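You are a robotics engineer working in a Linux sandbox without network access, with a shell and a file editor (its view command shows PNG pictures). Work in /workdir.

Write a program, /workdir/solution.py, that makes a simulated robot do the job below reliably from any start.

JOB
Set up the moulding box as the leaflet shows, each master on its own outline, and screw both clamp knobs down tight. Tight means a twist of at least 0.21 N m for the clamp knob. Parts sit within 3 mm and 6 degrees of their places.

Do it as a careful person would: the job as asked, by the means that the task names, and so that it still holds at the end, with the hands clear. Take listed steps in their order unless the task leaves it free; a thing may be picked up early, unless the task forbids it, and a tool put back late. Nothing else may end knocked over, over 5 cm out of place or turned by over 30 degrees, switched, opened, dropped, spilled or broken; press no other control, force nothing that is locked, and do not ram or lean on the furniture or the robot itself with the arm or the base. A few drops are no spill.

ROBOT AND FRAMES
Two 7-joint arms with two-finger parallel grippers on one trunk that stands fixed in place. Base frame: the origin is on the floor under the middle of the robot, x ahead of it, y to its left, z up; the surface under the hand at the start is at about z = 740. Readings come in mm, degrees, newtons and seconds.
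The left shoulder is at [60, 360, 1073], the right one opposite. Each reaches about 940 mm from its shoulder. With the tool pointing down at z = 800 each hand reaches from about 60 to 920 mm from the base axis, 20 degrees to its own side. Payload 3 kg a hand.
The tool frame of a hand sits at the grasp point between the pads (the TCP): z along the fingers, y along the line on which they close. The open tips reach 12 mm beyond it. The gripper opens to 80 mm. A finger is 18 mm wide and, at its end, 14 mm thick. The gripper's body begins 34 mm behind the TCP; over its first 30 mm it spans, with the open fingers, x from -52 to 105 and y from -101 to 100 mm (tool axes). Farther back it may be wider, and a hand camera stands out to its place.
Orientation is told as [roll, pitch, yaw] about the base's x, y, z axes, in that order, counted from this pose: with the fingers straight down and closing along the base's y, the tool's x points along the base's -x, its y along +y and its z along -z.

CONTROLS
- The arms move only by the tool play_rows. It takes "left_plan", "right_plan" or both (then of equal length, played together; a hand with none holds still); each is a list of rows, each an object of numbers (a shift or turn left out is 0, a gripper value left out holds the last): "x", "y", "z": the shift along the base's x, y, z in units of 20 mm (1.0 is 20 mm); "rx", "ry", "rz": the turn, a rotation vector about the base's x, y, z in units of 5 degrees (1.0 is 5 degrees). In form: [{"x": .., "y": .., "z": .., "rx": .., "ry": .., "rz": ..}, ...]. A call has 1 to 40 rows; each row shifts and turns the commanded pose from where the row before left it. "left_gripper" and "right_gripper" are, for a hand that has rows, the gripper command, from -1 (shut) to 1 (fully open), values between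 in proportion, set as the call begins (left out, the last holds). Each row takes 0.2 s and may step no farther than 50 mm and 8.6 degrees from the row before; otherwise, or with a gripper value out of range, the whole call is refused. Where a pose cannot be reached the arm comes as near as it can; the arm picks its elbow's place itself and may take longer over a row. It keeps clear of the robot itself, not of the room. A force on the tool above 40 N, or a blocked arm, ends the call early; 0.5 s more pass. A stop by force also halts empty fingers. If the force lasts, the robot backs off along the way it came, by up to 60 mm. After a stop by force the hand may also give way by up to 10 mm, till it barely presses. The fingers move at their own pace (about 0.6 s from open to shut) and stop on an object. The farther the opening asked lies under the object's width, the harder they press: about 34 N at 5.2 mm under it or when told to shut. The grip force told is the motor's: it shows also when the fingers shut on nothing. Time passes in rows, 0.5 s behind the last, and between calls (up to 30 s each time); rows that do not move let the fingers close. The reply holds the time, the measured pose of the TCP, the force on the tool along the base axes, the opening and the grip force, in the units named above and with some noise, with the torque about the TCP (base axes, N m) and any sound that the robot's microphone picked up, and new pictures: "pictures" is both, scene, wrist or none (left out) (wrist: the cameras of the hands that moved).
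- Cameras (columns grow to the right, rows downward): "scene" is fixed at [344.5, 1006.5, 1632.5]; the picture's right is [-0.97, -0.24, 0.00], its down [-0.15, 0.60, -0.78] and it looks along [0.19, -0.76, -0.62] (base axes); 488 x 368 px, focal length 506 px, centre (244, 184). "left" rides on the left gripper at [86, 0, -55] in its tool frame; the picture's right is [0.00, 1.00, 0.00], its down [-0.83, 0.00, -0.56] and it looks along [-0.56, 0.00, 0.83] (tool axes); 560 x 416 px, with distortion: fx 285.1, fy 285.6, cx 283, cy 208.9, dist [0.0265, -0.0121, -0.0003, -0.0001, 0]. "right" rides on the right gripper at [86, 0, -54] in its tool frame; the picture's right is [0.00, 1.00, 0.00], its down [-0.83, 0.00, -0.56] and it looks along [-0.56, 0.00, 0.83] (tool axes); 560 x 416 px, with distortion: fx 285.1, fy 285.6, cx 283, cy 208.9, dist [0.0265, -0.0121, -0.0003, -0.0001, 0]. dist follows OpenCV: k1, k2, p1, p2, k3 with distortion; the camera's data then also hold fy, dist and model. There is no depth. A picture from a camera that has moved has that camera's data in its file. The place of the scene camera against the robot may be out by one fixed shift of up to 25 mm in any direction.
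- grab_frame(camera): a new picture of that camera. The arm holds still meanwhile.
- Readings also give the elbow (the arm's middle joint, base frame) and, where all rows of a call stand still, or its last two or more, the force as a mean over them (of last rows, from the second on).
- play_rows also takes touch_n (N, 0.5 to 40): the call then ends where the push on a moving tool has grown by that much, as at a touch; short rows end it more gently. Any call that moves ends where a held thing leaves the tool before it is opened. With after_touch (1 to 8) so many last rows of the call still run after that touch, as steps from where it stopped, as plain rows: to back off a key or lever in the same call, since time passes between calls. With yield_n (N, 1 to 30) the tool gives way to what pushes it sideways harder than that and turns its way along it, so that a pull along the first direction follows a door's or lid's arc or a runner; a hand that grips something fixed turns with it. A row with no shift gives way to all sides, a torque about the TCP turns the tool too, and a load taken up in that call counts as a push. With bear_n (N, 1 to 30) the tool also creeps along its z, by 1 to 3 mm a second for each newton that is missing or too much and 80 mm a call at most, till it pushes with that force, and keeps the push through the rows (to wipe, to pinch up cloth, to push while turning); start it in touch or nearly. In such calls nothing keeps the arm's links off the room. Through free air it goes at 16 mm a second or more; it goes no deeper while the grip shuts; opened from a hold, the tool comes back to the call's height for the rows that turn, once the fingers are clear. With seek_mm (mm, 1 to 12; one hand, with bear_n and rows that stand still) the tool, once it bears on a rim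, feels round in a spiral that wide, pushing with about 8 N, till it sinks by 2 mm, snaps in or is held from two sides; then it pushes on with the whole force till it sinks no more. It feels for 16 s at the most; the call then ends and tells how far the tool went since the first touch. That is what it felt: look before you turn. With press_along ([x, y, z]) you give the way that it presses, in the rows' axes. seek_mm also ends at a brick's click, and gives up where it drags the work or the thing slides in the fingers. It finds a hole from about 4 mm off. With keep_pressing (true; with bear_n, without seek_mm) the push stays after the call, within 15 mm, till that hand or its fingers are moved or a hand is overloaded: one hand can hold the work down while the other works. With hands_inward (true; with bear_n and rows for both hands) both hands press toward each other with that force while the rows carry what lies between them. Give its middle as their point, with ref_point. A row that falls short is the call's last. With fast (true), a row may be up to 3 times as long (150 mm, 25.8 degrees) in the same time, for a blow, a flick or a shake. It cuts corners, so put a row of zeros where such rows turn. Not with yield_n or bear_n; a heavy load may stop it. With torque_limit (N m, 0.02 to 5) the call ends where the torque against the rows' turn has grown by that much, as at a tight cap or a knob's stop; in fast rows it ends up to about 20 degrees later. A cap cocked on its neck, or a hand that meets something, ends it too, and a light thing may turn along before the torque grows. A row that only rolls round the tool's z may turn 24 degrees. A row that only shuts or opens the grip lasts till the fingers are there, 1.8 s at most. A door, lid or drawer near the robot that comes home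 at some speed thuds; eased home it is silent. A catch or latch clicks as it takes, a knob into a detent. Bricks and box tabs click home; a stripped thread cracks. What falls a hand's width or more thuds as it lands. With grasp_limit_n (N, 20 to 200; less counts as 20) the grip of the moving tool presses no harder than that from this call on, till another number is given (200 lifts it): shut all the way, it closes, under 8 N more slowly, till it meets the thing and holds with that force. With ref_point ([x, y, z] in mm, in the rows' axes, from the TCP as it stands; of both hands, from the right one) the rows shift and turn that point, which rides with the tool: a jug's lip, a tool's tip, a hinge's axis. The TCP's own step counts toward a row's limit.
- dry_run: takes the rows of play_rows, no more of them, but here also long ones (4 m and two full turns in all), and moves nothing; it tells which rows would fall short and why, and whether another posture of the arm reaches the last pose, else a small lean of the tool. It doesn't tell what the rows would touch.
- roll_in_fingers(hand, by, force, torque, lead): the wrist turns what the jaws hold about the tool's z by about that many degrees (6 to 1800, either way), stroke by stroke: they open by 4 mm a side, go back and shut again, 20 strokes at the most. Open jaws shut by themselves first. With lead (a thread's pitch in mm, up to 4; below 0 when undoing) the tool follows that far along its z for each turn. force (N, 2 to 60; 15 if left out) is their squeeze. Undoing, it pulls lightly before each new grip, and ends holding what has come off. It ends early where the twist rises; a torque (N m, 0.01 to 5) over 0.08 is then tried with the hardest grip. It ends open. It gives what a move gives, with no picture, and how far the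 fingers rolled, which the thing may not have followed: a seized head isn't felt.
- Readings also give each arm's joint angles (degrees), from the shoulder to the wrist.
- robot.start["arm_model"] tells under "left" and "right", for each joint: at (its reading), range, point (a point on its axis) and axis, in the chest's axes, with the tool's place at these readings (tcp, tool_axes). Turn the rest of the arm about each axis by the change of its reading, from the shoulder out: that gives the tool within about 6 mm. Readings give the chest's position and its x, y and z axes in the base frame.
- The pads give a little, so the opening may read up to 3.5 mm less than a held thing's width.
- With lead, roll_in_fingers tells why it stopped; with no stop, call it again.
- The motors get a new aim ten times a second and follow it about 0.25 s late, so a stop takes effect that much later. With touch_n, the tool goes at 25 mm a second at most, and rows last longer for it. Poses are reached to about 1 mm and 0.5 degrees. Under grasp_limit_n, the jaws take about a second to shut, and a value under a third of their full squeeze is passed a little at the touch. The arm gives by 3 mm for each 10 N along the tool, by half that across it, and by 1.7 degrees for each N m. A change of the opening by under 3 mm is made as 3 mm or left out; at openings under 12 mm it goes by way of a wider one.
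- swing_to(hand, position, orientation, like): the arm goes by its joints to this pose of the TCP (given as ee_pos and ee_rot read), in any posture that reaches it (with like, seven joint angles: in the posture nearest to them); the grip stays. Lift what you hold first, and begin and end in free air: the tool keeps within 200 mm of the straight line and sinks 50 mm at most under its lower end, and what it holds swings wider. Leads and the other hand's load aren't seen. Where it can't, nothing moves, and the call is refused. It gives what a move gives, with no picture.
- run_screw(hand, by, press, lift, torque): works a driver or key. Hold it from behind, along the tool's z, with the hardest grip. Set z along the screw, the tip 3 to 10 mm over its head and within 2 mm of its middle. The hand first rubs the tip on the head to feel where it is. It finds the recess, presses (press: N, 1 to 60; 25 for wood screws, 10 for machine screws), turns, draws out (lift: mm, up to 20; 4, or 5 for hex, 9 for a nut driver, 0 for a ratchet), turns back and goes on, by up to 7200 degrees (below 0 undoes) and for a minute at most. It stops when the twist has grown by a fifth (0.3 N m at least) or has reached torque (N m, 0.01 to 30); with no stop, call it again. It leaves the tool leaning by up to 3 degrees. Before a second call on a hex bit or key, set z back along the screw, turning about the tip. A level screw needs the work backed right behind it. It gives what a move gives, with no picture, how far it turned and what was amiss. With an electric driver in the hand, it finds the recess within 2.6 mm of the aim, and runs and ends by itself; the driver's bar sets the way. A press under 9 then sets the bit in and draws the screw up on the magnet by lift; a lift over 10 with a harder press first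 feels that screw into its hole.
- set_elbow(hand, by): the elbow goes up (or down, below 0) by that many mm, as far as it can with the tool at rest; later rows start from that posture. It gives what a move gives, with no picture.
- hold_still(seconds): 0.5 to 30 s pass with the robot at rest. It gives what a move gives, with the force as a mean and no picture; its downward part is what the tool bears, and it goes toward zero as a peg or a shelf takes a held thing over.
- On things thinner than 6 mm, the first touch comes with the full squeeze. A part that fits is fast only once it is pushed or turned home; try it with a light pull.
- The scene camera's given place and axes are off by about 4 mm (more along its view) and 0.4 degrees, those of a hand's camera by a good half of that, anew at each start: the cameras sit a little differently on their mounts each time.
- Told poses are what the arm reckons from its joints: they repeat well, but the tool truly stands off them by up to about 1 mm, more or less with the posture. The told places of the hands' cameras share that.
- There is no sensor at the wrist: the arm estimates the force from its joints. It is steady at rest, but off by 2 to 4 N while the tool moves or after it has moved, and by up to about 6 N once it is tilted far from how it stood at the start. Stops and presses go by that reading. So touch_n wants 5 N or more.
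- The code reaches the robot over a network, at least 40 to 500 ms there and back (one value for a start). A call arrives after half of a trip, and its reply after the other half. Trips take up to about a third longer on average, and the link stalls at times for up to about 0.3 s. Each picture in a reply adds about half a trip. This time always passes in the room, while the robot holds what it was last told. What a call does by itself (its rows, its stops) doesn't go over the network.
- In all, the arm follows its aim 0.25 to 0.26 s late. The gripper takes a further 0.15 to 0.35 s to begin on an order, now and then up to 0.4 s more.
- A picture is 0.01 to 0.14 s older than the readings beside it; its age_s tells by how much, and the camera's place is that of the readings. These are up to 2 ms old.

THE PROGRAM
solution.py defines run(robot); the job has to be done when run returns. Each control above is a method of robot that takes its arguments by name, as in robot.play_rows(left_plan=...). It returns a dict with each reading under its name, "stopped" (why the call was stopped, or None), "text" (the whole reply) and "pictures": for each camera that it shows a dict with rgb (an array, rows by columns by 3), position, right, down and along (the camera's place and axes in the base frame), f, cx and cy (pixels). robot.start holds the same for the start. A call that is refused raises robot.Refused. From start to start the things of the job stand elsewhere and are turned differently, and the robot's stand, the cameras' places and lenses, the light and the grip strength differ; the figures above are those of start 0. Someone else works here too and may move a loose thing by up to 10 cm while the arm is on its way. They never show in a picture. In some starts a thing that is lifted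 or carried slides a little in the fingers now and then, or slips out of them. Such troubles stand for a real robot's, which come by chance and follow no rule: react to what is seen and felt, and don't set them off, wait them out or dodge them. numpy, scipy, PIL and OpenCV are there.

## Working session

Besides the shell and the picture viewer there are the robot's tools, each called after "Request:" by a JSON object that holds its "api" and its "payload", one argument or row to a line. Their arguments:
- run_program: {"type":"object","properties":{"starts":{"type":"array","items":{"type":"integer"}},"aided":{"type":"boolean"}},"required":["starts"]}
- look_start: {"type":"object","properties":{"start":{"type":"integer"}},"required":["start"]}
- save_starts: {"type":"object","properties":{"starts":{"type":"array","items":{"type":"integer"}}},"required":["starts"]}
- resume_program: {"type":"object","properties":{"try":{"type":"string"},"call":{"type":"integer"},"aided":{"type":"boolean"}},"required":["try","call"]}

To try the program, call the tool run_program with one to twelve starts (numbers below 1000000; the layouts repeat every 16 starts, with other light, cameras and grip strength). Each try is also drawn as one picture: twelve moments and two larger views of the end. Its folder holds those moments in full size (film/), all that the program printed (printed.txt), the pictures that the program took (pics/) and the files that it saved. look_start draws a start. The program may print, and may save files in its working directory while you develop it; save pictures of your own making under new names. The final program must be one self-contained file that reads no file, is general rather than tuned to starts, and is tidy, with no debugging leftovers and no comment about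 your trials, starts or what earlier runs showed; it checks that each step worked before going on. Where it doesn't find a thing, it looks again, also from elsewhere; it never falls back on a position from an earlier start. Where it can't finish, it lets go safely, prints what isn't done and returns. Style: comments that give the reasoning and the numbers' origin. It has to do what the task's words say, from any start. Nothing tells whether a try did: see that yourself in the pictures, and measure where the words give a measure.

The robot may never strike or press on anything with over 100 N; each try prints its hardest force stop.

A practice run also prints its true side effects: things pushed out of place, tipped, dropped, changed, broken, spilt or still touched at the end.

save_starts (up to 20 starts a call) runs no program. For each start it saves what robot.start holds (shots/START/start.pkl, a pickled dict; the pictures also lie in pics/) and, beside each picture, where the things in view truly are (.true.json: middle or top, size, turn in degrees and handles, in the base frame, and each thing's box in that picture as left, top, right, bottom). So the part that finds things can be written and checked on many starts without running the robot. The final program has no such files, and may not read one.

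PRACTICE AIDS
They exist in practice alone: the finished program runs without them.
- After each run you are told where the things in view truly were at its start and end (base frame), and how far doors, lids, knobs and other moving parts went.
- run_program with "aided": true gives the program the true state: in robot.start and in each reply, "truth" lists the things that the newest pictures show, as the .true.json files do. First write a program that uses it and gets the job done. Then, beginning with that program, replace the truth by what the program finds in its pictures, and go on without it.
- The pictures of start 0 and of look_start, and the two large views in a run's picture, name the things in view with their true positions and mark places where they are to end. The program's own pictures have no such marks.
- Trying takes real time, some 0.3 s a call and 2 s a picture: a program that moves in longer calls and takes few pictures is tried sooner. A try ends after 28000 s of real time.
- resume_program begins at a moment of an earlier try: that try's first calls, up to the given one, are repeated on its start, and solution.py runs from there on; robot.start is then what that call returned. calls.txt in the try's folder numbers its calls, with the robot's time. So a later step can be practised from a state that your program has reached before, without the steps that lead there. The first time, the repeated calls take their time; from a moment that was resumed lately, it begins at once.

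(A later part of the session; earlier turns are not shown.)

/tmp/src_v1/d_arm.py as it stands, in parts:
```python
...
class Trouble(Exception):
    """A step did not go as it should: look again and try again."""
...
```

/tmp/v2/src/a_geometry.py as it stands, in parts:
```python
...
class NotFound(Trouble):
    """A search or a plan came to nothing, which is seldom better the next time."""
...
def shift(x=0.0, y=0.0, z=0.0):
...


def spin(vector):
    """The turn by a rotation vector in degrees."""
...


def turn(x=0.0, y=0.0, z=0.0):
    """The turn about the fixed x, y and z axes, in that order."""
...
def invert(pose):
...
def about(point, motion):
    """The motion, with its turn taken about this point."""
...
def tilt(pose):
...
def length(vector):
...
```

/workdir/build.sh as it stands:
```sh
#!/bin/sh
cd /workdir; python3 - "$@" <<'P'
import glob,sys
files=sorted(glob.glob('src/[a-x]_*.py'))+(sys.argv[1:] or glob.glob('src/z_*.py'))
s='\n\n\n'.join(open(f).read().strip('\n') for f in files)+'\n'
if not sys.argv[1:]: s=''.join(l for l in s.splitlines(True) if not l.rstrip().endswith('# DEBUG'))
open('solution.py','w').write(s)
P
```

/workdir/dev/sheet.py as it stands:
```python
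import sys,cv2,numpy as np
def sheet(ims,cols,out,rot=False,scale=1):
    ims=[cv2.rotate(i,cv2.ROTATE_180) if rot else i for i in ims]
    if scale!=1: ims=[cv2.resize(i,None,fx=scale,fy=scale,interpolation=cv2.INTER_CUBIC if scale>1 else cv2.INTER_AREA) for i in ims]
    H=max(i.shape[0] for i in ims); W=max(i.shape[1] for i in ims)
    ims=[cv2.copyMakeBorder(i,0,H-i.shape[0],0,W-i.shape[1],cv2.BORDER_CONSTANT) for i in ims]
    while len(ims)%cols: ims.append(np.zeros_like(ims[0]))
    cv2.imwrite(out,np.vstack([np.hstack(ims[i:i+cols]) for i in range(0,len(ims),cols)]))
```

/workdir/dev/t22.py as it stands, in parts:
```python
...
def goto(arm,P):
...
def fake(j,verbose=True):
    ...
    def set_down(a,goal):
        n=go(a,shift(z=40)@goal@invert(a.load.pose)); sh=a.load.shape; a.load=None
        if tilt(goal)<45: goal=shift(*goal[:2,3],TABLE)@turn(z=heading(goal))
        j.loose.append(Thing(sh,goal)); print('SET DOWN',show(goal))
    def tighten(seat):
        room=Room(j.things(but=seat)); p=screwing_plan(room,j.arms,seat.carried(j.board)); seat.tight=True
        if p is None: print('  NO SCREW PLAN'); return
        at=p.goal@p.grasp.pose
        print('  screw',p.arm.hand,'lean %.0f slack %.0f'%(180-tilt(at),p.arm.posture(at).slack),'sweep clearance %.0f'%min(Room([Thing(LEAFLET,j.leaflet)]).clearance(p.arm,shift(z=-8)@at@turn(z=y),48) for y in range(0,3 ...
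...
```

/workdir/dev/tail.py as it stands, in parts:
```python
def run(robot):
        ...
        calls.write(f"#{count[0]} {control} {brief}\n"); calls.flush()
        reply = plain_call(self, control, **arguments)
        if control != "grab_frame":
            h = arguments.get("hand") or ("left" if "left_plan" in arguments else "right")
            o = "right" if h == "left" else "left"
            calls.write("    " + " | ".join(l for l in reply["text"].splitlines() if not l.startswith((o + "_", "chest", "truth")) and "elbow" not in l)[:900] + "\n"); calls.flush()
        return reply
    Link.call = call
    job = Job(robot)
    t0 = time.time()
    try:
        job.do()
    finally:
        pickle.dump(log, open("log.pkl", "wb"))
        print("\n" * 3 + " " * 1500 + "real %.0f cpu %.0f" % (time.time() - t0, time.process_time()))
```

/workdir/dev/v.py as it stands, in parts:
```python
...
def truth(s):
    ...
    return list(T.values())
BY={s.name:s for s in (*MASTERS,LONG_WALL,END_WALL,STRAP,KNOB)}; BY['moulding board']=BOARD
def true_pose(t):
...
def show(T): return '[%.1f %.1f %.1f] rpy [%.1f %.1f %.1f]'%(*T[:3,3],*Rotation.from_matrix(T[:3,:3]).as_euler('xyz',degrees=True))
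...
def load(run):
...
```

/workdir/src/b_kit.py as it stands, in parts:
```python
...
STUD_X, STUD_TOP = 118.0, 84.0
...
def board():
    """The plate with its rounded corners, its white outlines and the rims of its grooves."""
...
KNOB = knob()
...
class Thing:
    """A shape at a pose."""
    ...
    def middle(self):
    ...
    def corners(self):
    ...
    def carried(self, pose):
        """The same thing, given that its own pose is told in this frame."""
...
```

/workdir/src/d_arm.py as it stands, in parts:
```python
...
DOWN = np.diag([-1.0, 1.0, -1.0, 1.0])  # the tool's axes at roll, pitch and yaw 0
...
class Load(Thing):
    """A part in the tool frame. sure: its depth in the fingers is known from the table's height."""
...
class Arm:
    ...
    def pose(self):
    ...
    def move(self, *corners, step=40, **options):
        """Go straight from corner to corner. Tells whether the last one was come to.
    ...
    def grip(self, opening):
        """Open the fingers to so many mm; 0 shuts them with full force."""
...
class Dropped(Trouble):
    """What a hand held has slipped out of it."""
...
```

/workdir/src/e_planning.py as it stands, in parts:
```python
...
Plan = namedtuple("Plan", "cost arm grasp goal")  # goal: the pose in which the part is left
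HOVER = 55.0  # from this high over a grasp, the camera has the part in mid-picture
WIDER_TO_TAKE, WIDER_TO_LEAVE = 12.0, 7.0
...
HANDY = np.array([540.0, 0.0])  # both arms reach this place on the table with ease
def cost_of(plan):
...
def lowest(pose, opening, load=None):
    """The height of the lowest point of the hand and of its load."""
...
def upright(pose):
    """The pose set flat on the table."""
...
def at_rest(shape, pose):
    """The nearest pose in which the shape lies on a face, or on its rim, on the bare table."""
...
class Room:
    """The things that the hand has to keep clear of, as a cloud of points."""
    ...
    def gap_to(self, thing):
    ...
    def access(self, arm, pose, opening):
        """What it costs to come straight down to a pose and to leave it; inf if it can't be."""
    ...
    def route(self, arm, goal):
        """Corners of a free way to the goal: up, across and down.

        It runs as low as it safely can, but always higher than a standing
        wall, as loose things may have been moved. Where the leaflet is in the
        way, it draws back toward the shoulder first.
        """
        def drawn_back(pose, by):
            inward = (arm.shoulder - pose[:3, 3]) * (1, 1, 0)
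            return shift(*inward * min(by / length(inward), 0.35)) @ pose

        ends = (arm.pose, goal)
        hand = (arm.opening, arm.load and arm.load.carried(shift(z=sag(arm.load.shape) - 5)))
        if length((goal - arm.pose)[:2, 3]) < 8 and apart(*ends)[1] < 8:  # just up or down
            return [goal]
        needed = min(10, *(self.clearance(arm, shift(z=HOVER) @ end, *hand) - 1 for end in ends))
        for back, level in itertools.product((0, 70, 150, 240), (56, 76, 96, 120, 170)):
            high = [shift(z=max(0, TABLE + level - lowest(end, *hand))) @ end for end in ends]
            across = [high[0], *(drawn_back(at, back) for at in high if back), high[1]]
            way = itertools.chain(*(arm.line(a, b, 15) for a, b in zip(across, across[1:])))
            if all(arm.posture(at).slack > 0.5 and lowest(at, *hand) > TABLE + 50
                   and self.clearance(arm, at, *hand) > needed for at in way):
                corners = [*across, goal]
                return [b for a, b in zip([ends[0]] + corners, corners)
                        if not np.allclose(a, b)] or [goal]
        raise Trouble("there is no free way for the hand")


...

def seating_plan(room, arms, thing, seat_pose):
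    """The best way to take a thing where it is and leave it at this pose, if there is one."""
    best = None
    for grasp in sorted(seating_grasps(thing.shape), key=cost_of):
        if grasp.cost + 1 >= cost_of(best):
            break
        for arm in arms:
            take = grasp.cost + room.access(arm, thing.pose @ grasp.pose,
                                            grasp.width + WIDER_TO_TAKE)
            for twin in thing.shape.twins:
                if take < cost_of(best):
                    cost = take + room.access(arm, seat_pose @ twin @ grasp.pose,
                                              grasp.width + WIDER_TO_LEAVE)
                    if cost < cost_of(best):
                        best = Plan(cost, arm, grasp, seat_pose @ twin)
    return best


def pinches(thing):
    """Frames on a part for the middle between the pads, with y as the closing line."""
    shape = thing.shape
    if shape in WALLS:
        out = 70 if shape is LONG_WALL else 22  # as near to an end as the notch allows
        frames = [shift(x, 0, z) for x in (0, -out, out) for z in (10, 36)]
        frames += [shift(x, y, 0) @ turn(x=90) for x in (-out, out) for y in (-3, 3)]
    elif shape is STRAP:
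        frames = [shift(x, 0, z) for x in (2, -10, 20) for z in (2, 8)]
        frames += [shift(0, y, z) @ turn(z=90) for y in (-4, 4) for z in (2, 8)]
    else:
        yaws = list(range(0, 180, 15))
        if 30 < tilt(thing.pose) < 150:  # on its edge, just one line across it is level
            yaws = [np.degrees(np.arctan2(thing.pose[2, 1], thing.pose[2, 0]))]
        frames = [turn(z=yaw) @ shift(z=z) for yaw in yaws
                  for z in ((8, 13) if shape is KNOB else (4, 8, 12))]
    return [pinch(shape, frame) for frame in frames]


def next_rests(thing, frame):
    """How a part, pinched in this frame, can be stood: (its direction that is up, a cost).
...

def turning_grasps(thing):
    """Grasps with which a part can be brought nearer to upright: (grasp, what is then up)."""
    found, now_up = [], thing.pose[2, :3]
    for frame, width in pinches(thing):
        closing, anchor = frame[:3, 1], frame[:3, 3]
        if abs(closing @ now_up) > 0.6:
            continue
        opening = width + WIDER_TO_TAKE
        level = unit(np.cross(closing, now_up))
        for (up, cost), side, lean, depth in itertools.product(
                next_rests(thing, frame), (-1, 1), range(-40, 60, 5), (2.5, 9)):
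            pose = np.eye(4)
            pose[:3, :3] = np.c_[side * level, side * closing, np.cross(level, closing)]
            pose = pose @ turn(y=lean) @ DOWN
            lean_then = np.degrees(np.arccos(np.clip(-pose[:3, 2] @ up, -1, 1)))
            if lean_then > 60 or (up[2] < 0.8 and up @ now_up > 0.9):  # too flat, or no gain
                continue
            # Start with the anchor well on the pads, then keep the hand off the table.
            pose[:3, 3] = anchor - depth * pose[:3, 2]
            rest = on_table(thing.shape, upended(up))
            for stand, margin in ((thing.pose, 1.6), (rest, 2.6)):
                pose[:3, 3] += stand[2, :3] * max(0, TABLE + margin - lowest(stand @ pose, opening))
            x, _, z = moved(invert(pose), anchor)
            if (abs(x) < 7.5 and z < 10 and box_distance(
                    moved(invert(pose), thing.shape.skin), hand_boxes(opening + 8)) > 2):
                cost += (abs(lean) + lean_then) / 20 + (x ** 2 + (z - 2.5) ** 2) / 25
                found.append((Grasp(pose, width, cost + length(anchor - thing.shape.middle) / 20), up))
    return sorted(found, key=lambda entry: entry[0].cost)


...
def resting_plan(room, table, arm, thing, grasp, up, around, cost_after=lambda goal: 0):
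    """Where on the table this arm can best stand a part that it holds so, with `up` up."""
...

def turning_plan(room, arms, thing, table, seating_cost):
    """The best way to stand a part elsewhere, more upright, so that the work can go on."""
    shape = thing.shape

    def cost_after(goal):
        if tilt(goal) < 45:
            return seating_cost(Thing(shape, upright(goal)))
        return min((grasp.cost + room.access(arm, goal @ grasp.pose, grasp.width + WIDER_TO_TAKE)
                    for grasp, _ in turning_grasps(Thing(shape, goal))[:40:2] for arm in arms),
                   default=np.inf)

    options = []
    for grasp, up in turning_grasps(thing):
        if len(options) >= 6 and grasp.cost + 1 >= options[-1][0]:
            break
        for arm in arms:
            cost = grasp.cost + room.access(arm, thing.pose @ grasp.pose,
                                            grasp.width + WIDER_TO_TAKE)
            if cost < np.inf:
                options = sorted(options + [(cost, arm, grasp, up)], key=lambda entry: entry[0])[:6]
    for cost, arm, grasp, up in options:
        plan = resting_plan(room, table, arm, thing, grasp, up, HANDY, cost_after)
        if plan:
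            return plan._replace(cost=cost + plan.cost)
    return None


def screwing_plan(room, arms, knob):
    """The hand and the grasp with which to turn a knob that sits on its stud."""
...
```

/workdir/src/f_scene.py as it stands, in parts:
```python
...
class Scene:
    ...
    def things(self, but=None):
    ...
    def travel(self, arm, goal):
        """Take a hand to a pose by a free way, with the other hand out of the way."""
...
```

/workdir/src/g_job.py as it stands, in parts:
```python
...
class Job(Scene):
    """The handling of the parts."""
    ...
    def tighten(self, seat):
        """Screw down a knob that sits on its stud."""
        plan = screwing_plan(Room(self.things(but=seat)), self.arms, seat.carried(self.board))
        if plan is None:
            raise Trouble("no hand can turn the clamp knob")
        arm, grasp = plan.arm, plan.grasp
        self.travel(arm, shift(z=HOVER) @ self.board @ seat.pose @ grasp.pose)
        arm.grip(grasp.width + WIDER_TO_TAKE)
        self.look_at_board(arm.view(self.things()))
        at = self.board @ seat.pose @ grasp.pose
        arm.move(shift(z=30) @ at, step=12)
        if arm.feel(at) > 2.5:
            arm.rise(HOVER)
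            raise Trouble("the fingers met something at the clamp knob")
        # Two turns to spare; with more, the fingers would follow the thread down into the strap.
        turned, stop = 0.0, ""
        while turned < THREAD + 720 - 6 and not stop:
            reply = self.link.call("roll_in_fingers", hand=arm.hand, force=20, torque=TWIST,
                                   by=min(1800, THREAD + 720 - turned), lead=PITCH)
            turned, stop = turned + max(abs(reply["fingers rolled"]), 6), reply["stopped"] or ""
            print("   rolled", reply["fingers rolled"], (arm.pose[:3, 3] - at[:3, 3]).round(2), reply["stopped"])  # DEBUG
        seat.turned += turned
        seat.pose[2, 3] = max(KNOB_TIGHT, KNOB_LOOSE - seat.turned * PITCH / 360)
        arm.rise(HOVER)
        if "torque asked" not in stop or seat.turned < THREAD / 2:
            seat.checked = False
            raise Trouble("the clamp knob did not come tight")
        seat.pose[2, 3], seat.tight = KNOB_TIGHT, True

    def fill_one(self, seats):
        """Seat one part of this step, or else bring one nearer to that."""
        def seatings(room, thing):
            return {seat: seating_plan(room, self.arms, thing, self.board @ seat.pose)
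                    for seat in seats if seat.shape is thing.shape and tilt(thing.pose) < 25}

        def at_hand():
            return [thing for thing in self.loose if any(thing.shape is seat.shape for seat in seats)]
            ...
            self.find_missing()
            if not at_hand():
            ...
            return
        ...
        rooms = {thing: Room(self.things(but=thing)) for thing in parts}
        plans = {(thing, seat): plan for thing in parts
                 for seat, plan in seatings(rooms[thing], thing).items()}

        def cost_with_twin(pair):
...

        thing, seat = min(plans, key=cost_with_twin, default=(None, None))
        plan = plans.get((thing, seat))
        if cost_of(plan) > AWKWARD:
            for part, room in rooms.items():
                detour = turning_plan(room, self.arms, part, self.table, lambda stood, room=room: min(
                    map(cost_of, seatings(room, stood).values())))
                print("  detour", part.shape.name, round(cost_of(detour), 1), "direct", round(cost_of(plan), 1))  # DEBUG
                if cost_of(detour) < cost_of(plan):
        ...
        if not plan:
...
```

```bash
cd /workdir && python3 - <<'E'
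def sub(f,a,b,n=1):
    s=open(f).read(); assert s.count(a)>=1,(f,a); assert n!=1 or s.count(a)==1,(f,a,s.count(a)); open(f,'w').write(s.replace(a,b))
def between(f,a,b,new):
    s=open(f).read(); i=s.index(a); k=s.index(b,i) if b else len(s); open(f,'w').write(s[:i]+new+s[k:])
V='src/c_vision.py'; K='src/b_kit.py'; S='src/f_scene.py'; J='src/g_job.py'; P='src/e_planning.py'; A='src/d_arm.py'
between(P,"def seating_plan(","def pinches(",'''def ways_to_seat(room, arms, shape, pose, wider=WIDER_TO_LEAVE):
    """The hands and grasps with which a part can be left at this pose, cheapest first."""
    ways = [Plan(grasp.cost + room.access(arm, pose @ twin @ grasp.pose, grasp.width + wider),
                 arm, grasp, pose @ twin)
            for grasp in seating_grasps(shape) for arm in arms for twin in shape.twins]
    return sorted((way for way in ways if way.cost < np.inf), key=cost_of)


def seating_plan(room, thing, ways):
    """The best of these ways, given that the part has to be taken where it is. Or None."""
    best = None
    for way in ways if tilt(thing.pose) < 25 else ():
        if way.cost + 1 >= cost_of(best):
            break
        cost = way.cost + room.access(way.arm, thing.pose @ way.grasp.pose,
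                                      way.grasp.width + WIDER_TO_TAKE)
        if cost < cost_of(best):
            best = way._replace(cost=cost)
    return best


''')
sub(P,'''def turning_grasps(thing):
    """Grasps with which a part can be brought nearer to upright: (grasp, what is then up)."""
    found, now_up = [], thing.pose[2, :3]
''','''def turning_grasps(thing, as_it_lies=False):
    """Grasps with which a part can be brought nearer to upright: (grasp, what is then up)."""
    found, now_up = [], thing.pose[2, :3]
    same = [(at_rest(thing.shape, thing.pose)[2, :3], 0)]
''')
sub(P,"                next_rests(thing, frame), (-1, 1), range(-40, 60, 5), (2.5, 9)):","                same if as_it_lies else next_rests(thing, frame),\n                (-1, 1), range(-40, 60, 5), (2.5, 9)):")
sub(P,"            if lean_then > 60 or (up[2] < 0.8 and up @ now_up > 0.9):  # too flat, or no gain\n","            no_gain = up[2] < 0.8 and up @ now_up > 0.9\n            if lean_then > 60 or (no_gain and not as_it_lies):\n")
between(P,"def turning_plan(",None,'''def turning_plan(room, arms, thing, table, ways):
    """The best way to stand a part elsewhere, more upright, so that the work can go on.

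    Where there is no room to turn it, it is first carried into the open as it lies.
    """
    def takes(part, count, as_it_lies=False):
        found = []
        for grasp, up in turning_grasps(part, as_it_lies):
            if len(found) == count and grasp.cost + 1 >= found[-1][0]:
                break
            found += [(grasp.cost + room.access(arm, part.pose @ grasp.pose,
                                                grasp.width + WIDER_TO_TAKE), arm, grasp, up)
                      for arm in arms]
            found = sorted((one for one in found if one[0] < np.inf), key=lambda one: one[0])[:count]
        return found

    def cost_after(goal):
        if tilt(goal) < 45:
            return cost_of(seating_plan(room, Thing(thing.shape, upright(goal)), ways))
        return min((one[0] for one in takes(Thing(thing.shape, goal), 1)), default=np.inf)

    for as_it_lies in (False, True) if ways else ():
        for cost, arm, grasp, up in takes(thing, 5, as_it_lies):
            plan = resting_plan(room, table, arm, thing, grasp, up, HANDY, cost_after)
            if plan:
                return plan._replace(cost=cost + plan.cost)
    return None
''')
sub(P,"(56, 76, 96, 120, 170)","(56, 76, 96, 120, 170, 240)")
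sub(J,'''        plan = screwing_plan(Room(self.things(but=seat)), self.arms, seat.carried(self.board))
        if plan is None:
            raise Trouble("no hand can turn the clamp knob")
        arm, grasp = plan.arm, plan.grasp
        self.travel(arm, shift(z=HOVER) @ self.board @ seat.pose @ grasp.pose)
''','''        ways = ways_to_seat(Room(self.things(but=seat)), self.arms, KNOB, self.board @ seat.pose,
                            WIDER_TO_TAKE)
        if not ways:
            raise NotFound("no hand can turn the clamp knob")
        _, arm, grasp, goal = ways[0]
        seat.pose = invert(self.board) @ goal
        self.travel(arm, shift(z=HOVER) @ goal @ grasp.pose)
''')
sub(J,'''        def seatings(room, thing):
            return {seat: seating_plan(room, self.arms, thing, self.board @ seat.pose)
                    for seat in seats if seat.shape is thing.shape and tilt(thing.pose) < 25}

''','')
sub(J,'''        plans = {(thing, seat): plan for thing in parts
                 for seat, plan in seatings(rooms[thing], thing).items()}
''','''        ways = {(thing, seat): ways_to_seat(room, self.arms, seat.shape, self.board @ seat.pose)
                for thing, room in rooms.items() for seat in seats if seat.shape is thing.shape}
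        plans = {(thing, seat): seating_plan(rooms[thing], thing, ways[thing, seat])
                 for thing, seat in ways}
''')
sub(J,'''        thing, seat = min(plans, key=cost_with_twin, default=(None, None))
        plan = plans.get((thing, seat))
''','''        thing, seat = min(plans, key=cost_with_twin)
        plan = plans[thing, seat]
''')
sub(J,'''                detour = turning_plan(room, self.arms, part, self.table, lambda stood, room=room: min(
                    map(cost_of, seatings(room, stood).values())))
''','''                onward = [way for pair in ways if pair[0] is part for way in ways[pair]]
                detour = turning_plan(room, self.arms, part, self.table, sorted(onward, key=cost_of))
''')
s=open('dev/t22.py').read()
s=s.replace("room=Room(j.things(but=seat)); p=screwing_plan(room,j.arms,seat.carried(j.board)); seat.tight=True","room=Room(j.things(but=seat)); p=(ways_to_seat(room,j.arms,KNOB,j.board@seat.pose,12)+[None])[0]; seat.tight=True")
s=s.replace("j.loose.append(Thing(sh,goal)); print('SET DOWN',show(goal))","j.loose.append(Thing(sh,goal)); print('SET DOWN',j.loose[-1].middle.round(),'tilt %.0f'%tilt(goal)); goto(a,shift(z=max(55,j.loose[-1].corners[:,2].max()+25-lowest(a.pose,50)))@a.pose)")
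open('dev/t22.py','w').write(s)
E
./build.sh dev/tail.py; cd dev; export OMP_NUM_THREADS=1 OPENBLAS_NUM_THREADS=1; (timeout 560 python3 t40.py 0 "long wall" 5 0 1 2 3 4 6 7 > /tmp/o1 2>&1 & timeout 560 python3 t40.py 0 "end wall" 5 0 1 2 3 4 6 7 >/tmp/o2 2>&1; wait); grep -v detour /tmp/o1 /tmp/o2 -h | cut -c1-130
```

```text
start 5 [795.0 410.0 745.0] rpy [90.0 0.0 -127.0] gap 56
  long wall        left  cost 37.0 lean  0-> 0 slack  29  70 twist   89  -39 SET DOWN [784. 351. 745.] tilt 90
  long wall        left  cost 38.5 lean 35->55 slack  43 280 twist  101  -94 SET DOWN [604. 141. 845.] tilt 90
  long wall        left  cost 23.3 lean 55->35 slack 267 222 twist    1  -91 SET DOWN [604. 141. 762.] tilt 0
  long wall        left  cost  4.0 lean  0-> 0 slack 222  30 twist  -25  -25 route 3
  cpu 11.1
start 0 [729.0 319.7 745.0] rpy [-90.0 0.0 -94.0] gap 60
  long wall        left  cost 38.2 lean 35->55 slack  68 104 twist   97  -68 SET DOWN [773.   9. 845.] tilt 90
  long wall        left  cost 23.1 lean 55->35 slack  78  61 twist  -22  -64 SET DOWN [773.  39. 762.] tilt 0
  long wall        left  cost  4.0 lean  0-> 0 slack  29 191 twist  -22  -22 route 3
  cpu 7.9
start 1 [629.9 383.2 745.0] rpy [-90.0 0.0 -76.0] gap 44
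  long wall        left  cost 38.3 lean 35->55 slack 187 129 twist   87  -73 SET DOWN [ 569. -201.  845.] tilt 90
  long wall        right cost 21.8 lean 55->35 slack 329  83 twist  -21  109 SET DOWN [ 599. -201.  762.] tilt 0
  long wall        right cost  3.4 lean  0-> 0 slack 220 133 twist   90    8 route 2
  cpu 9.0
start 2 [657.0 408.7 745.0] rpy [-90.0 0.0 -93.0] gap 49
  long wall        left  cost 35.5 lean 35->55 slack 113 110 twist   87 -100 SET DOWN [545.  66. 845.] tilt 90
  long wall        left  cost 18.9 lean 35->55 slack 295 146 twist  -58   13 SET DOWN [545.  66. 762.] tilt 0
  long wall        left  cost  2.3 lean  0-> 0 slack 232 151 twist  -46  -22 route 2
  cpu 8.5
start 3 [629.0 534.4 745.0] rpy [-90.0 0.0 -85.0] gap 45
  long wall        left  cost 36.5 lean 35->55 slack 105 143 twist   86  -77 SET DOWN [630. -90. 845.] tilt 90
  long wall        right cost 21.2 lean 55->35 slack 243 144 twist   -6   62 SET DOWN [720.  -0. 762.] tilt 0
  long wall        left  cost  3.6 lean  0-> 0 slack  48 231 twist  -48  -57 route 3
  cpu 7.9
start 4 [793.3 468.8 745.0] rpy [90.0 0.0 -111.0] gap 67
  long wall        left  cost 35.3 lean 35->55 slack 122 108 twist  -17  -71 SET DOWN [ 644. -146.  845.] tilt 90
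  long wall        right cost 19.7 lean 55->35 slack 248 188 twist  -12   86 SET DOWN [ 644. -146.  762.] tilt 0
  long wall        left  cost  3.7 lean  0-> 0 slack  45 150 twist   -6  -23 route 2
  cpu 7.2
start 6 [739.0 450.9 745.0] rpy [90.0 0.0 -89.0] gap 54
  long wall        left  cost 36.9 lean 35->55 slack  76 150 twist   92 -108 SET DOWN [523. 169. 845.] tilt 90
  long wall        left  cost 19.9 lean 50->40 slack 131 337 twist   24 -113 SET DOWN [523. 169. 762.] tilt 0
  long wall        left  cost  2.2 lean  0-> 0 slack 315 172 twist    6  -20 route 2
  cpu 7.8
start 7 [787.0 317.6 745.0] rpy [90.0 0.0 -85.0] gap 17
  long wall        left  cost 38.8 lean 35->55 slack  81  76 twist  101  -74 SET DOWN [ 567. -195.  845.] tilt 90
  long wall        right cost 21.1 lean 50->40 slack 120 143 twist  -73  102 SET DOWN [ 597. -225.  762.] tilt 0
  long wall        right cost  2.8 lean  0-> 0 slack 238 123 twist   63    7 route 2
  cpu 8.1
start 5 [631.0 349.9 745.0] rpy [90.0 0.0 -89.0] gap 98
  end wall         left  cost 31.6 lean 35->55 slack 202 181 twist    8 -100 SET DOWN [634. 321. 795.] tilt 90
  end wall         left  cost 20.3 lean 55->35 slack 271 198 twist   42  -92 SET DOWN [634. 321. 762.] tilt 0
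  end wall         left  cost  4.7 lean  0-> 0 slack 226  36 twist  -43   75 route 2
  cpu 10.4
start 0 [521.7 279.3 745.0] rpy [-90.0 0.0 -110.0] gap 49
  end wall         left  cost 31.6 lean 35->55 slack 240 281 twist   75 -107 SET DOWN [593. 309. 795.] tilt 90
  end wall         left  cost 18.5 lean 55->35 slack 299 234 twist   26  -96 SET DOWN [593. 309. 762.] tilt 0
  end wall         left  cost  3.7 lean  0-> 0 slack 265 196 twist  -42   62 route 3
  cpu 11.0
start 1 [492.7 382.8 745.0] rpy [-90.0 0.0 -69.0] gap 37
  end wall         left  cost 32.4 lean 35->55 slack 309 155 twist   72  -97 SET DOWN [659. 339. 795.] tilt 90
  end wall         left  cost 19.4 lean 55->35 slack 248 174 twist   43  -90 SET DOWN [659. 339. 762.] tilt 0
  end wall         left  cost  3.7 lean  0-> 0 slack 201 181 twist  -45   64 route 3
  cpu 11.0
start 2 [484.0 377.0 745.0] rpy [-90.0 0.0 -90.0] gap 124
  end wall         left  cost 31.3 lean 35->55 slack 296 279 twist   18 -136 SET DOWN [545.  66. 795.] tilt 90
  end wall         left  cost 20.6 lean 50->40 slack 187 252 twist   81 -104 SET DOWN [545.  66. 762.] tilt 0
  end wall         left  cost  3.8 lean  0-> 0 slack 250 156 twist   15   62 route 2
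  cpu 10.1
start 3 [476.2 506.5 745.0] rpy [90.0 0.0 -72.0] gap 51
  end wall         left  cost 31.0 lean 35->55 slack 317  61 twist   22  -83 SET DOWN [630. -90. 795.] tilt 90
  end wall         right cost 18.4 lean 50->40 slack 195 175 twist   -5   86 SET DOWN [630. -90. 762.] tilt 0
  end wall         left  cost  4.4 lean  0-> 0 slack  87 197 twist   -8   27 route 2
  cpu 8.5
start 4 [581.0 435.4 745.0] rpy [90.0 0.0 -95.0] gap 84
  end wall         left  cost 30.3 lean 35->55 slack 264 112 twist   11  -83 SET DOWN [ 614. -146.  795.] tilt 90
  end wall         right cost 18.3 lean 55->35 slack 253 134 twist  -28   91 SET DOWN [ 644. -146.  762.] tilt 0
  end wall         left  cost  5.1 lean  0-> 0 slack  48 153 twist   25   61 route 3
  cpu 8.6
start 6 [582.1 360.2 745.0] rpy [90.0 0.0 -104.0] gap 59
  end wall         left  cost 32.0 lean 35->55 slack 222 332 twist   75 -116 SET DOWN [523. 169. 795.] tilt 90
  end wall         left  cost 19.0 lean 50->40 slack 155 307 twist   68 -109 SET DOWN [523. 169. 762.] tilt 0
  end wall         left  cost  3.6 lean  0-> 0 slack 313 179 twist    6   64 route 2
  cpu 9.3
start 7 [626.0 323.4 745.0] rpy [90.0 0.0 -95.0] gap 50
  end wall         left  cost 33.0 lean 35->55 slack 207 305 twist   82 -118 SET DOWN [597. 315. 795.] tilt 90
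  end wall         left  cost 20.0 lean 50->40 slack 144 257 twist   74 -108 SET DOWN [597. 315. 762.] tilt 0
  end wall         left  cost  3.7 lean  0-> 0 slack 278 178 twist   19   63 route 3
  cpu 9.9
```

```bash
cd /workdir/dev && cat > mktail.py <<'E'
# dev tail with deliberate drops by layout:  mktail.py "{0:[('long wall','topple')],...}"
from v import *
boards={s:[t for t in truth(s) if t['name']=='moulding board'][0]['centre'][:2] for s in range(16)}
s=open('tail.py').read()
hook='''    BOARDS = %r
    PLAN = %s
    plain_lower = Job.lower_into
    todo = []
    rng = np.random.default_rng(int(robot.start["pictures"]["left"]["rgb"].sum()))
    def lower_into(self, arm, seat, place):
        if not todo:
            layout = min(BOARDS, key=lambda k: length(self.board[:2, 3] - BOARDS[k]))
            todo.extend([None] + PLAN.get(layout, []))
        for entry in todo[1:]:
            if entry[0] in seat.shape.name:
                if entry[1] == "skip":
                    todo.remove(entry); break
                todo.remove(entry)
                now = arm.load.carried(arm.pose)
                if entry[1] == "topple":
                    room = Room(self.things())
                    side = max((-1, 1), key=lambda side: room.gap_to(Thing(now.shape, shift(z=-30) @ now.pose @ shift(y=-side * 35))))
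                    arm.move(about(arm.pose[:3, 3], spin(side * 22 * now.pose[:3, 0])) @ arm.pose)
                elif entry[1] == "tumble":
                    arm.move(shift(z=35) @ arm.pose @ turn(y=35 * np.sign(arm.pose[0, 0])))
                else:
                    off = shift(*rng.uniform(-30, 30, 2)) if len(entry) < 3 else shift(*entry[2])
                    self.travel(arm, shift(z=STUD_TOP + 12 - place[2, 3]) @ self.board @ off @ place @ turn(z=rng.uniform(-15, 15)) @ invert(arm.load.pose))
                print("SABOTAGE", entry)
                load, arm.load = arm.load, None
                arm.grip(80); arm.grip(0)
                arm.load = load
                raise Dropped(arm)
        return plain_lower(self, arm, seat, place)
    Job.lower_into = lower_into
    job = Job(robot)
'''%(boards,sys.argv[1])
open('tail2.py','w').write(s.replace("    job = Job(robot)\n",hook))
E
python3 mktail.py "{0:[('long wall','topple')],1:[('end wall','topple')],2:[('long wall','board')],3:[('end wall','board')],4:[('frog','board'),('heart','board'),('knob','tumble')],5:[('long wall','topple'),('strap','board')],6:[('knob','board')],7:[('butterfly','tumble'),('heart','tumble'),('strap','tumble'),('knob','tumble')]}"; cd ..; ./build.sh dev/tail2.py; python3 -c "import solution"
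```

```text
(no output)
```

Request:
{"api": "run_program", "payload": {
  "starts": [208,209,210,211,212,213,214,215,217,218,219,220],
  "aided": true
}}

```text
start 208: the program ran to its end; ended at 599 s after 289 calls; force stops 1, the hardest at 40 N; side effects: none; picture: runs/014_start208/film.png
truly, at the start (base frame, mm): moulding board middle [611.0, 3.0, 782.0], turned -99.0 degrees; frog master middle [647.0, -378.0, 749.0], turned -129.0 degrees; heart master middle [888.0, -273.0, 749.0], turned 2.0 degrees; butterfly master middle [518.0, -272.0, 749.0], turned -138.0 degrees; long wall middle [798.0, 220.0, 762.0], turned -95.0 degrees; end wall middle [655.0, 270.0, 762.0], turned -88.0 degrees; clamp strap middle [478.0, 99.0, 745.0], turned -102.0 degrees; long wall middle [724.0, 320.0, 762.0], turned -94.0 degrees; end wall middle [517.0, 281.0, 762.0], turned -110.0 degrees; clamp strap middle [717.0, -219.0, 745.0], turned -159.0 degrees; clamp knob middle [794.0, -170.0, 748.0], turned 156.0 degrees; clamp knob middle [928.0, -202.0, 748.0], turned 2.0 degrees
truly, at the end (base frame, mm): moulding board middle [607.0, 2.0, 782.0], turned -99.0 degrees; frog master middle [616.0, 56.0, 768.0], turned -99.0 degrees; heart master middle [605.0, 4.0, 768.0], turned -98.0 degrees; butterfly master middle [598.0, -51.0, 768.0], turned -99.0 degrees; long wall middle [568.0, 9.0, 776.0], turned -99.0 degrees; end wall middle [655.0, 270.0, 762.0], turned -88.0 degrees; clamp strap middle [478.0, 99.0, 745.0], turned -102.0 degrees; long wall middle [780.0, 56.0, 845.0], turned -60.0 degrees; end wall middle [517.0, 281.0, 762.0], turned -110.0 degrees; clamp strap middle [717.0, -219.0, 745.0], turned -159.0 degrees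; clamp knob middle [794.0, -170.0, 748.0], turned 156.0 degrees; chubby brush middle [508.0, -690.0, 746.0], turned -87.0 degrees; chubby brush middle [556.0, -690.0, 746.0], turned -92.0 degrees; paint pack middle [588.0, 730.0, 748.0], turned -85.0 degrees; case lid middle [698.0, -660.0, 770.0], turned -90.0 degrees; glitter pack middle [698.0, 740.0, 748.0], turned -94.0 degrees
]
      [pic 76 #271 t=555]
      [pic 77 #273 t=558]
  guess long wall [662. -29. 762.] tilt 0 [  0.47   0.39 572.56]
  guess long wall [773.  47. 845.] tilt 90 [   0.4     0.34 2438.52]
  guess long wall [673.  42. 762.] tilt 0 [  0.35   0.28 878.56]
      [pic 78 #279 t=576]
      [pic 79 #282 t=579]
      [pic 80 #285 t=583]
     [654.1 -38.2 762. ] tilt 180 [  0.5    0.34 909.6 ] 0.34
     [827.8 110.7 762. ] tilt 0 [   0.44    0.38 1150.96] 0.38
     [646.9 -46.1 759.9] tilt 154 [   0.62    0.48 1440.07] 0.44
  examined long wall [646.9 -46.1 759.9] tilt 154 80 [   0.62    0.48 1440.07] support 0.0
  detour long wall inf direct inf
Trouble: no hand can get at the long wall.
Not done: one long wall is not in place.
Not done: one end wall is not in place.
Not done: one end wall is not in place.
Not done: one clamp strap is not in place.
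Not done: one clamp strap is not in place.
Not done: one clamp knob is not in place.
Not done: one clamp knob is not in place.



                                                                                                                                                                                                                                                                                                                                                                                                                                                                                                                                                                                                                                                                                                                                                                                                                                                                                                                                                                                                                                                                                                                                                                                                                                                                                                                                                                                                                                                                                                                                                            real 764 cpu 142

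start 209: the program ran to its end; ended at 1043 s after 349 calls; force stops 0; side effects: none; picture: runs/014_start209/film.png
truly, at the start (base frame, mm): moulding board middle [653.0, 40.0, 782.0], turned -93.0 degrees; frog master middle [669.0, -237.0, 749.0], turned -36.0 degrees; heart master middle [512.0, -212.0, 749.0], turned -4.0 degrees; butterfly master middle [830.0, -203.0, 749.0], turned 126.0 degrees; long wall middle [625.0, 382.0, 762.0], turned -76.0 degrees; end wall middle [488.0, 381.0, 762.0], turned -69.0 degrees; clamp strap middle [501.0, 128.0, 745.0], turned 110.0 degrees; long wall middle [723.0, 343.0, 762.0], turned -88.0 degrees; end wall middle [571.0, 361.0, 762.0], turned -91.0 degrees; clamp strap middle [523.0, 261.0, 745.0], turned 101.0 degrees; clamp knob middle [490.0, -40.0, 748.0], turned -152.0 degrees; clamp knob middle [508.0, -290.0, 748.0], turned -102.0 degrees
truly, at the end (base frame, mm): moulding board middle [649.0, 41.0, 782.0], turned -93.0 degrees; frog master middle [653.0, 94.0, 768.0], turned -94.0 degrees; heart master middle [646.0, 41.0, 768.0], turned -93.0 degrees; butterfly master middle [645.0, -14.0, 768.0], turned -93.0 degrees; long wall middle [688.0, 38.0, 776.0], turned -93.0 degrees; end wall middle [645.0, -48.0, 776.0], turned -3.0 degrees; clamp strap middle [654.0, 156.0, 803.0], turned 87.0 degrees; long wall middle [610.0, 42.0, 776.0], turned -93.0 degrees; end wall middle [653.0, 128.0, 776.0], turned -3.0 degrees; clamp strap middle [643.0, -75.0, 803.0], turned -93.0 degrees; clamp knob middle [655.0, 158.0, 816.0], turned 132.0 degrees; clamp knob middle [643.0, -77.0, 816.0], turned -173.0 degrees; chubby brush middle [458.0, -640.0, 746.0], turned -87.0 degrees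; chubby brush middle [506.0, -640.0, 746.0], turned -92.0 degrees; case lid middle [648.0, -610.0, 770.0], turned -90.0 degrees; glitter pack middle [648.0, 790.0, 748.0], turned -94.0 degrees
  [pic 77 #341 t=1026]
      [pic 78 #344 t=1030]
      [pic 79 #346 t=1034]
   placed clamp knob [-0.03  0.53 -0.19] [  0.2   0.8 -14.1] [  0.92   0.87 685.27]
   placed clamp knob [-0.13 -0.03 -0.3 ] [ -0.3   0.6 -20.3] [  0.93   0.9  582.96]
   placed clamp strap [-0.18 -0.   -0.37] [ 0.6 -0.4  0.3] [  0.95   0.95 597.19]
   placed clamp strap [-0.41  0.58 -0.49] [-0.3  0.4  0.4] [  0.95   0.95 546.52]
   placed end wall [ 0.26 -0.56 -0.29] [-0.2 -0.  -0.1] [  0.88   0.85 558.61]
   placed end wall [ 0.54  0.29 -0.27] [0.  0.  0.1] [  0.91   0.9  619.07]
   placed long wall [ 0.07 -0.07 -0.26] [-0.1  0.   0.1] [  0.97   0.93 808.5 ]
   placed long wall [ 0.4  -0.09 -0.36] [-0.1 -0.1  0.2] [   0.96    0.95 1059.26]
   placed butterfly master [-0.35 -0.25  0.09] [-0.   0.2  0.6] [  0.85   0.83 587.33]
   placed heart master [-0.36 -0.21  0.63] [-0.6  0.1  0.6] [  0.85   0.81 595.06]
   placed frog master [ 0.07 -0.2  -0.37] [-0.7  0.1 -1.2] [  0.84   0.82 529.98]



                                                                                                                                                                                                                                                                                                                                                                                                                                                                                                                                                                                                                                                                                                                                                                                                                                                                                                                                                                                                                                                                                                                                                                                                                                                                        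                                                                                                                                                                                                                                                                                    real 1504 cpu 120

start 210: the program ran to its end; ended at 109 s after 43 calls; force stops 0; side effects: mb butterfly is still touched; picture: runs/014_start210/film.png
truly, at the start (base frame, mm): moulding board middle [698.0, 80.0, 782.0], turned -90.0 degrees; frog master middle [597.0, -130.0, 749.0], turned 74.0 degrees; heart master middle [809.0, 87.0, 749.0], turned 179.0 degrees; butterfly master middle [542.0, 47.0, 749.0], turned -38.0 degrees; long wall middle [652.0, 409.0, 762.0], turned -93.0 degrees; end wall middle [479.0, 377.0, 762.0], turned -90.0 degrees; clamp strap middle [505.0, 172.0, 745.0], turned -144.0 degrees; long wall middle [708.0, 423.0, 762.0], turned -92.0 degrees; end wall middle [581.0, 282.0, 762.0], turned -110.0 degrees; clamp strap middle [549.0, -303.0, 745.0], turned -115.0 degrees; clamp knob middle [544.0, -45.0, 748.0], turned 28.0 degrees; clamp knob middle [822.0, -105.0, 748.0], turned 55.0 degrees
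truly, at the end (base frame, mm): moulding board middle [698.0, 80.0, 782.0], turned -90.0 degrees; frog master middle [597.0, -130.0, 749.0], turned 74.0 degrees; heart master middle [809.0, 87.0, 749.0], turned 179.0 degrees; butterfly master middle [696.0, 29.0, 811.0], turned -87.0 degrees; long wall middle [652.0, 409.0, 762.0], turned -93.0 degrees; end wall middle [479.0, 377.0, 762.0], turned -90.0 degrees; clamp strap middle [505.0, 172.0, 745.0], turned -144.0 degrees; long wall middle [708.0, 423.0, 762.0], turned -92.0 degrees; end wall middle [581.0, 282.0, 762.0], turned -110.0 degrees; clamp strap middle [549.0, -303.0, 745.0], turned -115.0 degrees; clamp knob middle [544.0, -45.0, 748.0], turned 28.0 degrees; clamp knob middle [822.0, -105.0, 748.0], turned 55.0 degrees; leaflet middle [978.0, 151.0, 873.0], turned -86.0 degrees; chubby brush middle [508.0, -640.0, 746.0], turned -87.0 degrees; chubby brush middle [556.0, -640.0, 746.0], turned -92.0 degrees; case lid middle [698.0, -610.0, 770.0], turned -90.0 degrees
s no place for the butterfly master.
Trouble: there is no place for the butterfly master.
Trouble: there is no place for the butterfly master.
Trouble: there is no place for the butterfly master.
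Trouble: there is no place for the butterfly master.
Trouble: there is no place for the butterfly master.
Trouble: there is no place for the butterfly master.
Trouble: there is no place for the butterfly master.
Trouble: there is no place for the butterfly master.
Trouble: there is no place for the butterfly master.
Not done: one frog master is not in place.
Not done: one heart master is not in place.
Not done: one butterfly master is not in place.
Not done: one long wall is not in place.
Not done: one long wall is not in place.
Not done: one end wall is not in place.
Not done: one end wall is not in place.
Not done: one clamp strap is not in place.
Not done: one clamp strap is not in place.
Not done: one clamp knob is not in place.
Not done: one clamp knob is not in place.



                                                                                                                                                                                                                                                                                                                                                                                                                                                                                                                                                                                                                                                                                                                                                                                                                                                                                                                                                                                                                                                                                                                                                                                                                                                                                                                                                                                                                                                                                                                                                            real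 274 cpu 83

start 211: the program ran to its end; ended at 904 s after 349 calls; force stops 0; side effects: none; picture: runs/014_start211/film.png
truly, at the start (base frame, mm): moulding board middle [635.0, 177.0, 782.0], turned -117.0 degrees; frog master middle [624.0, -75.0, 749.0], turned 31.0 degrees; heart master middle [552.0, -135.0, 749.0], turned -178.0 degrees; butterfly master middle [424.0, 262.0, 749.0], turned -147.0 degrees; long wall middle [624.0, 534.0, 762.0], turned -85.0 degrees; end wall middle [481.0, 508.0, 762.0], turned -72.0 degrees; clamp strap middle [445.0, 353.0, 745.0], turned 63.0 degrees; long wall middle [689.0, 533.0, 762.0], turned -91.0 degrees; end wall middle [576.0, 516.0, 762.0], turned -80.0 degrees; clamp strap middle [459.0, -131.0, 745.0], turned -88.0 degrees; clamp knob middle [771.0, -140.0, 748.0], turned -151.0 degrees; clamp knob middle [521.0, -69.0, 748.0], turned -81.0 degrees
truly, at the end (base frame, mm): moulding board middle [632.0, 177.0, 782.0], turned -117.0 degrees; frog master middle [658.0, 225.0, 768.0], turned -117.0 degrees; heart master middle [630.0, 179.0, 768.0], turned -117.0 degrees; butterfly master middle [607.0, 130.0, 768.0], turned -117.0 degrees; long wall middle [689.0, 124.0, 782.0], turned -66.0 degrees; end wall middle [734.0, 452.0, 762.0], turned -151.0 degrees; clamp strap middle [445.0, 353.0, 745.0], turned 63.0 degrees; long wall middle [573.0, 210.0, 764.0], turned -125.0 degrees; end wall middle [689.0, 28.0, 763.0], turned 26.0 degrees; clamp knob middle [771.0, -140.0, 748.0], turned -151.0 degrees; chubby brush middle [458.0, -540.0, 746.0], turned -87.0 degrees; chubby brush middle [506.0, -540.0, 746.0], turned -92.0 degrees; case lid middle [648.0, -510.0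, 770.0], turned -90.0 degrees; paint pack middle [538.0, 880.0, 748.0], turned -85.0 degrees
   [pic 85 #318 t=798]
      [pic 86 #320 t=800]
  find board [632.1 177.9 740. ] -116.6 [   0.53    0.43 6474.35]
      [pic 87 #322 t=819]
      [pic 88 #325 t=822]
      [pic 89 #327 t=825]
  find board [632.2 177.9 740. ] -116.5 [   0.52    0.42 6508.99]
      [pic 90 #329 t=843]
      [pic 91 #332 t=847]
      [pic 92 #334 t=849]
  find board [632.2 178.2 740. ] -116.6 [   0.51    0.4  6537.16]
      [pic 93 #336 t=867]
      [pic 94 #339 t=871]
      [pic 95 #341 t=874]
  find board [632.2 178.1 740. ] -116.6 [   0.5     0.4  6548.16]
      [pic 96 #343 t=893]
   firm [ 0.8 -0.   0.5] [ 1.   0.3 -0.2] [  0.82   0.78 328.11] 9.4
   slid [ 0.9 -0.4  2.3] [1.2 3.6 0.2] [  0.94   0.93 308.66] 9.4
  set down end wall [733.3 453.1 763.6] [1.  1.  1.4] tilt 1
Not done: one end wall is not in place.
Not done: one clamp strap is not in place.
Not done: one clamp strap is not in place.
Not done: one clamp knob is not in place.
Not done: one clamp knob is not in place.



                                                                                                                                                                                                                                                                                                                                                                                                                                                                                                                                                                                                                                                                                                                                                                                                                                                                                                                                                                                                                                                                                                                                                                                                                                                                                                                                                                            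                                                                                                                                                                                real 1599 cpu 267

start 212: the program ran to its end; ended at 2105 s after 850 calls; force stops 0; side effects: none; picture: runs/014_start212/film.png
truly, at the start (base frame, mm): moulding board middle [722.0, 141.0, 782.0], turned -86.0 degrees; frog master middle [627.0, -197.0, 749.0], turned 49.0 degrees; heart master middle [752.0, -157.0, 749.0], turned -128.0 degrees; butterfly master middle [793.0, -260.0, 749.0], turned 34.0 degrees; long wall middle [689.0, 432.0, 762.0], turned -91.0 degrees; end wall middle [540.0, 456.0, 762.0], turned -102.0 degrees; clamp strap middle [514.0, 84.0, 745.0], turned 145.0 degrees; long wall middle [798.0, 467.0, 762.0], turned -111.0 degrees; end wall middle [586.0, 435.0, 762.0], turned -95.0 degrees; clamp strap middle [576.0, 274.0, 745.0], turned 159.0 degrees; clamp knob middle [804.0, -92.0, 748.0], turned 8.0 degrees; clamp knob middle [541.0, -48.0, 748.0], turned 152.0 degrees
truly, at the end (base frame, mm): moulding board middle [708.0, 139.0, 782.0], turned -88.0 degrees; frog master middle [707.0, 193.0, 768.0], turned -88.0 degrees; heart master middle [705.0, 139.0, 768.0], turned -88.0 degrees; butterfly master middle [709.0, 84.0, 768.0], turned -88.0 degrees; long wall middle [669.0, 137.0, 776.0], turned -88.0 degrees; end wall middle [711.0, 51.0, 776.0], turned 2.0 degrees; clamp strap middle [712.0, 24.0, 803.0], turned -88.0 degrees; long wall middle [747.0, 140.0, 776.0], turned -88.0 degrees; end wall middle [704.0, 227.0, 776.0], turned 3.0 degrees; clamp strap middle [703.0, 255.0, 803.0], turned 93.0 degrees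; clamp knob middle [713.0, 21.0, 816.0], turned 75.0 degrees; clamp knob middle [703.0, 257.0, 816.0], turned -164.0 degrees; chubby brush middle [508.0, -590.0, 746.0], turned -87.0 degrees; chubby brush middle [556.0, -590.0, 746.0], turned -92.0 degrees; case lid middle [698.0, -560.0, 770.0], turned -90.0 degrees
r
      [pic 210 #842 t=2088]
      [pic 211 #845 t=2092]
      [pic 212 #847 t=2095]
   placed clamp knob [-0.51  0.44 -0.16] [ -0.4  -0.5 -15.8] [  0.88   0.81 694.91]
   placed clamp knob [-0.18  0.15 -0.04] [-0.2 -0.5 42.6] [  0.94   0.92 617.96]
   placed clamp strap [0.12 0.13 0.02] [ 0.6 -0.1  0.5] [  0.93   0.92 566.91]
   placed clamp strap [-0.54  0.57  0.08] [-0.9 -0.  -0.3] [  0.93   0.93 570.61]
   placed end wall [-0.03 -0.21 -0.39] [-0.2 -0.   0.2] [  0.92   0.89 589.2 ]
   placed end wall [-0.23  0.14 -0.2 ] [-0.4 -0.2  0.1] [  0.94   0.9  629.26]
   placed long wall [ 0.09 -0.23  0.36] [-0.  0.  0.] [  0.95   0.9  812.71]
   placed long wall [-0.08 -0.12  0.32] [-0.5  0.  -0.1] [   0.94    0.91 1058.07]
   placed butterfly master [ 0.11 -0.27  0.62] [-0.   0.5  0.4] [  0.87   0.86 588.24]
   placed heart master [0.23 0.2  0.89] [-0.   0.1  0.5] [  0.89   0.86 601.47]
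   placed frog master [ 0.16  0.25 -0.3 ] [ 0.  -0.8 -0.7] [  0.82   0.79 514.36]



                                                                                                                                                                                                                                                                                                                                                                                                                                                                                                                                                                                                                                                                                                                                                                                                                                                                                                                                                                                                                                                                                                                                                                                                                                                                                                                                                                                                                                                                                                                                                            real 2475 cpu 344

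start 213: the program ran to its end; ended at 1256 s after 423 calls; force stops 0; side effects: none; picture: runs/014_start213/film.png
truly, at the start (base frame, mm): moulding board middle [737.0, 46.0, 782.0], turned 88.0 degrees; frog master middle [566.0, -296.0, 749.0], turned 23.0 degrees; heart master middle [551.0, -210.0, 749.0], turned -34.0 degrees; butterfly master middle [847.0, -202.0, 749.0], turned 113.0 degrees; long wall middle [690.0, 428.0, 762.0], turned -78.0 degrees; end wall middle [556.0, 387.0, 762.0], turned -115.0 degrees; clamp strap middle [590.0, -124.0, 745.0], turned 46.0 degrees; long wall middle [799.0, 407.0, 762.0], turned -127.0 degrees; end wall middle [636.0, 350.0, 762.0], turned -89.0 degrees; clamp strap middle [578.0, -24.0, 745.0], turned 151.0 degrees; clamp knob middle [549.0, 75.0, 748.0], turned -165.0 degrees; clamp knob middle [650.0, -309.0, 748.0], turned -64.0 degrees
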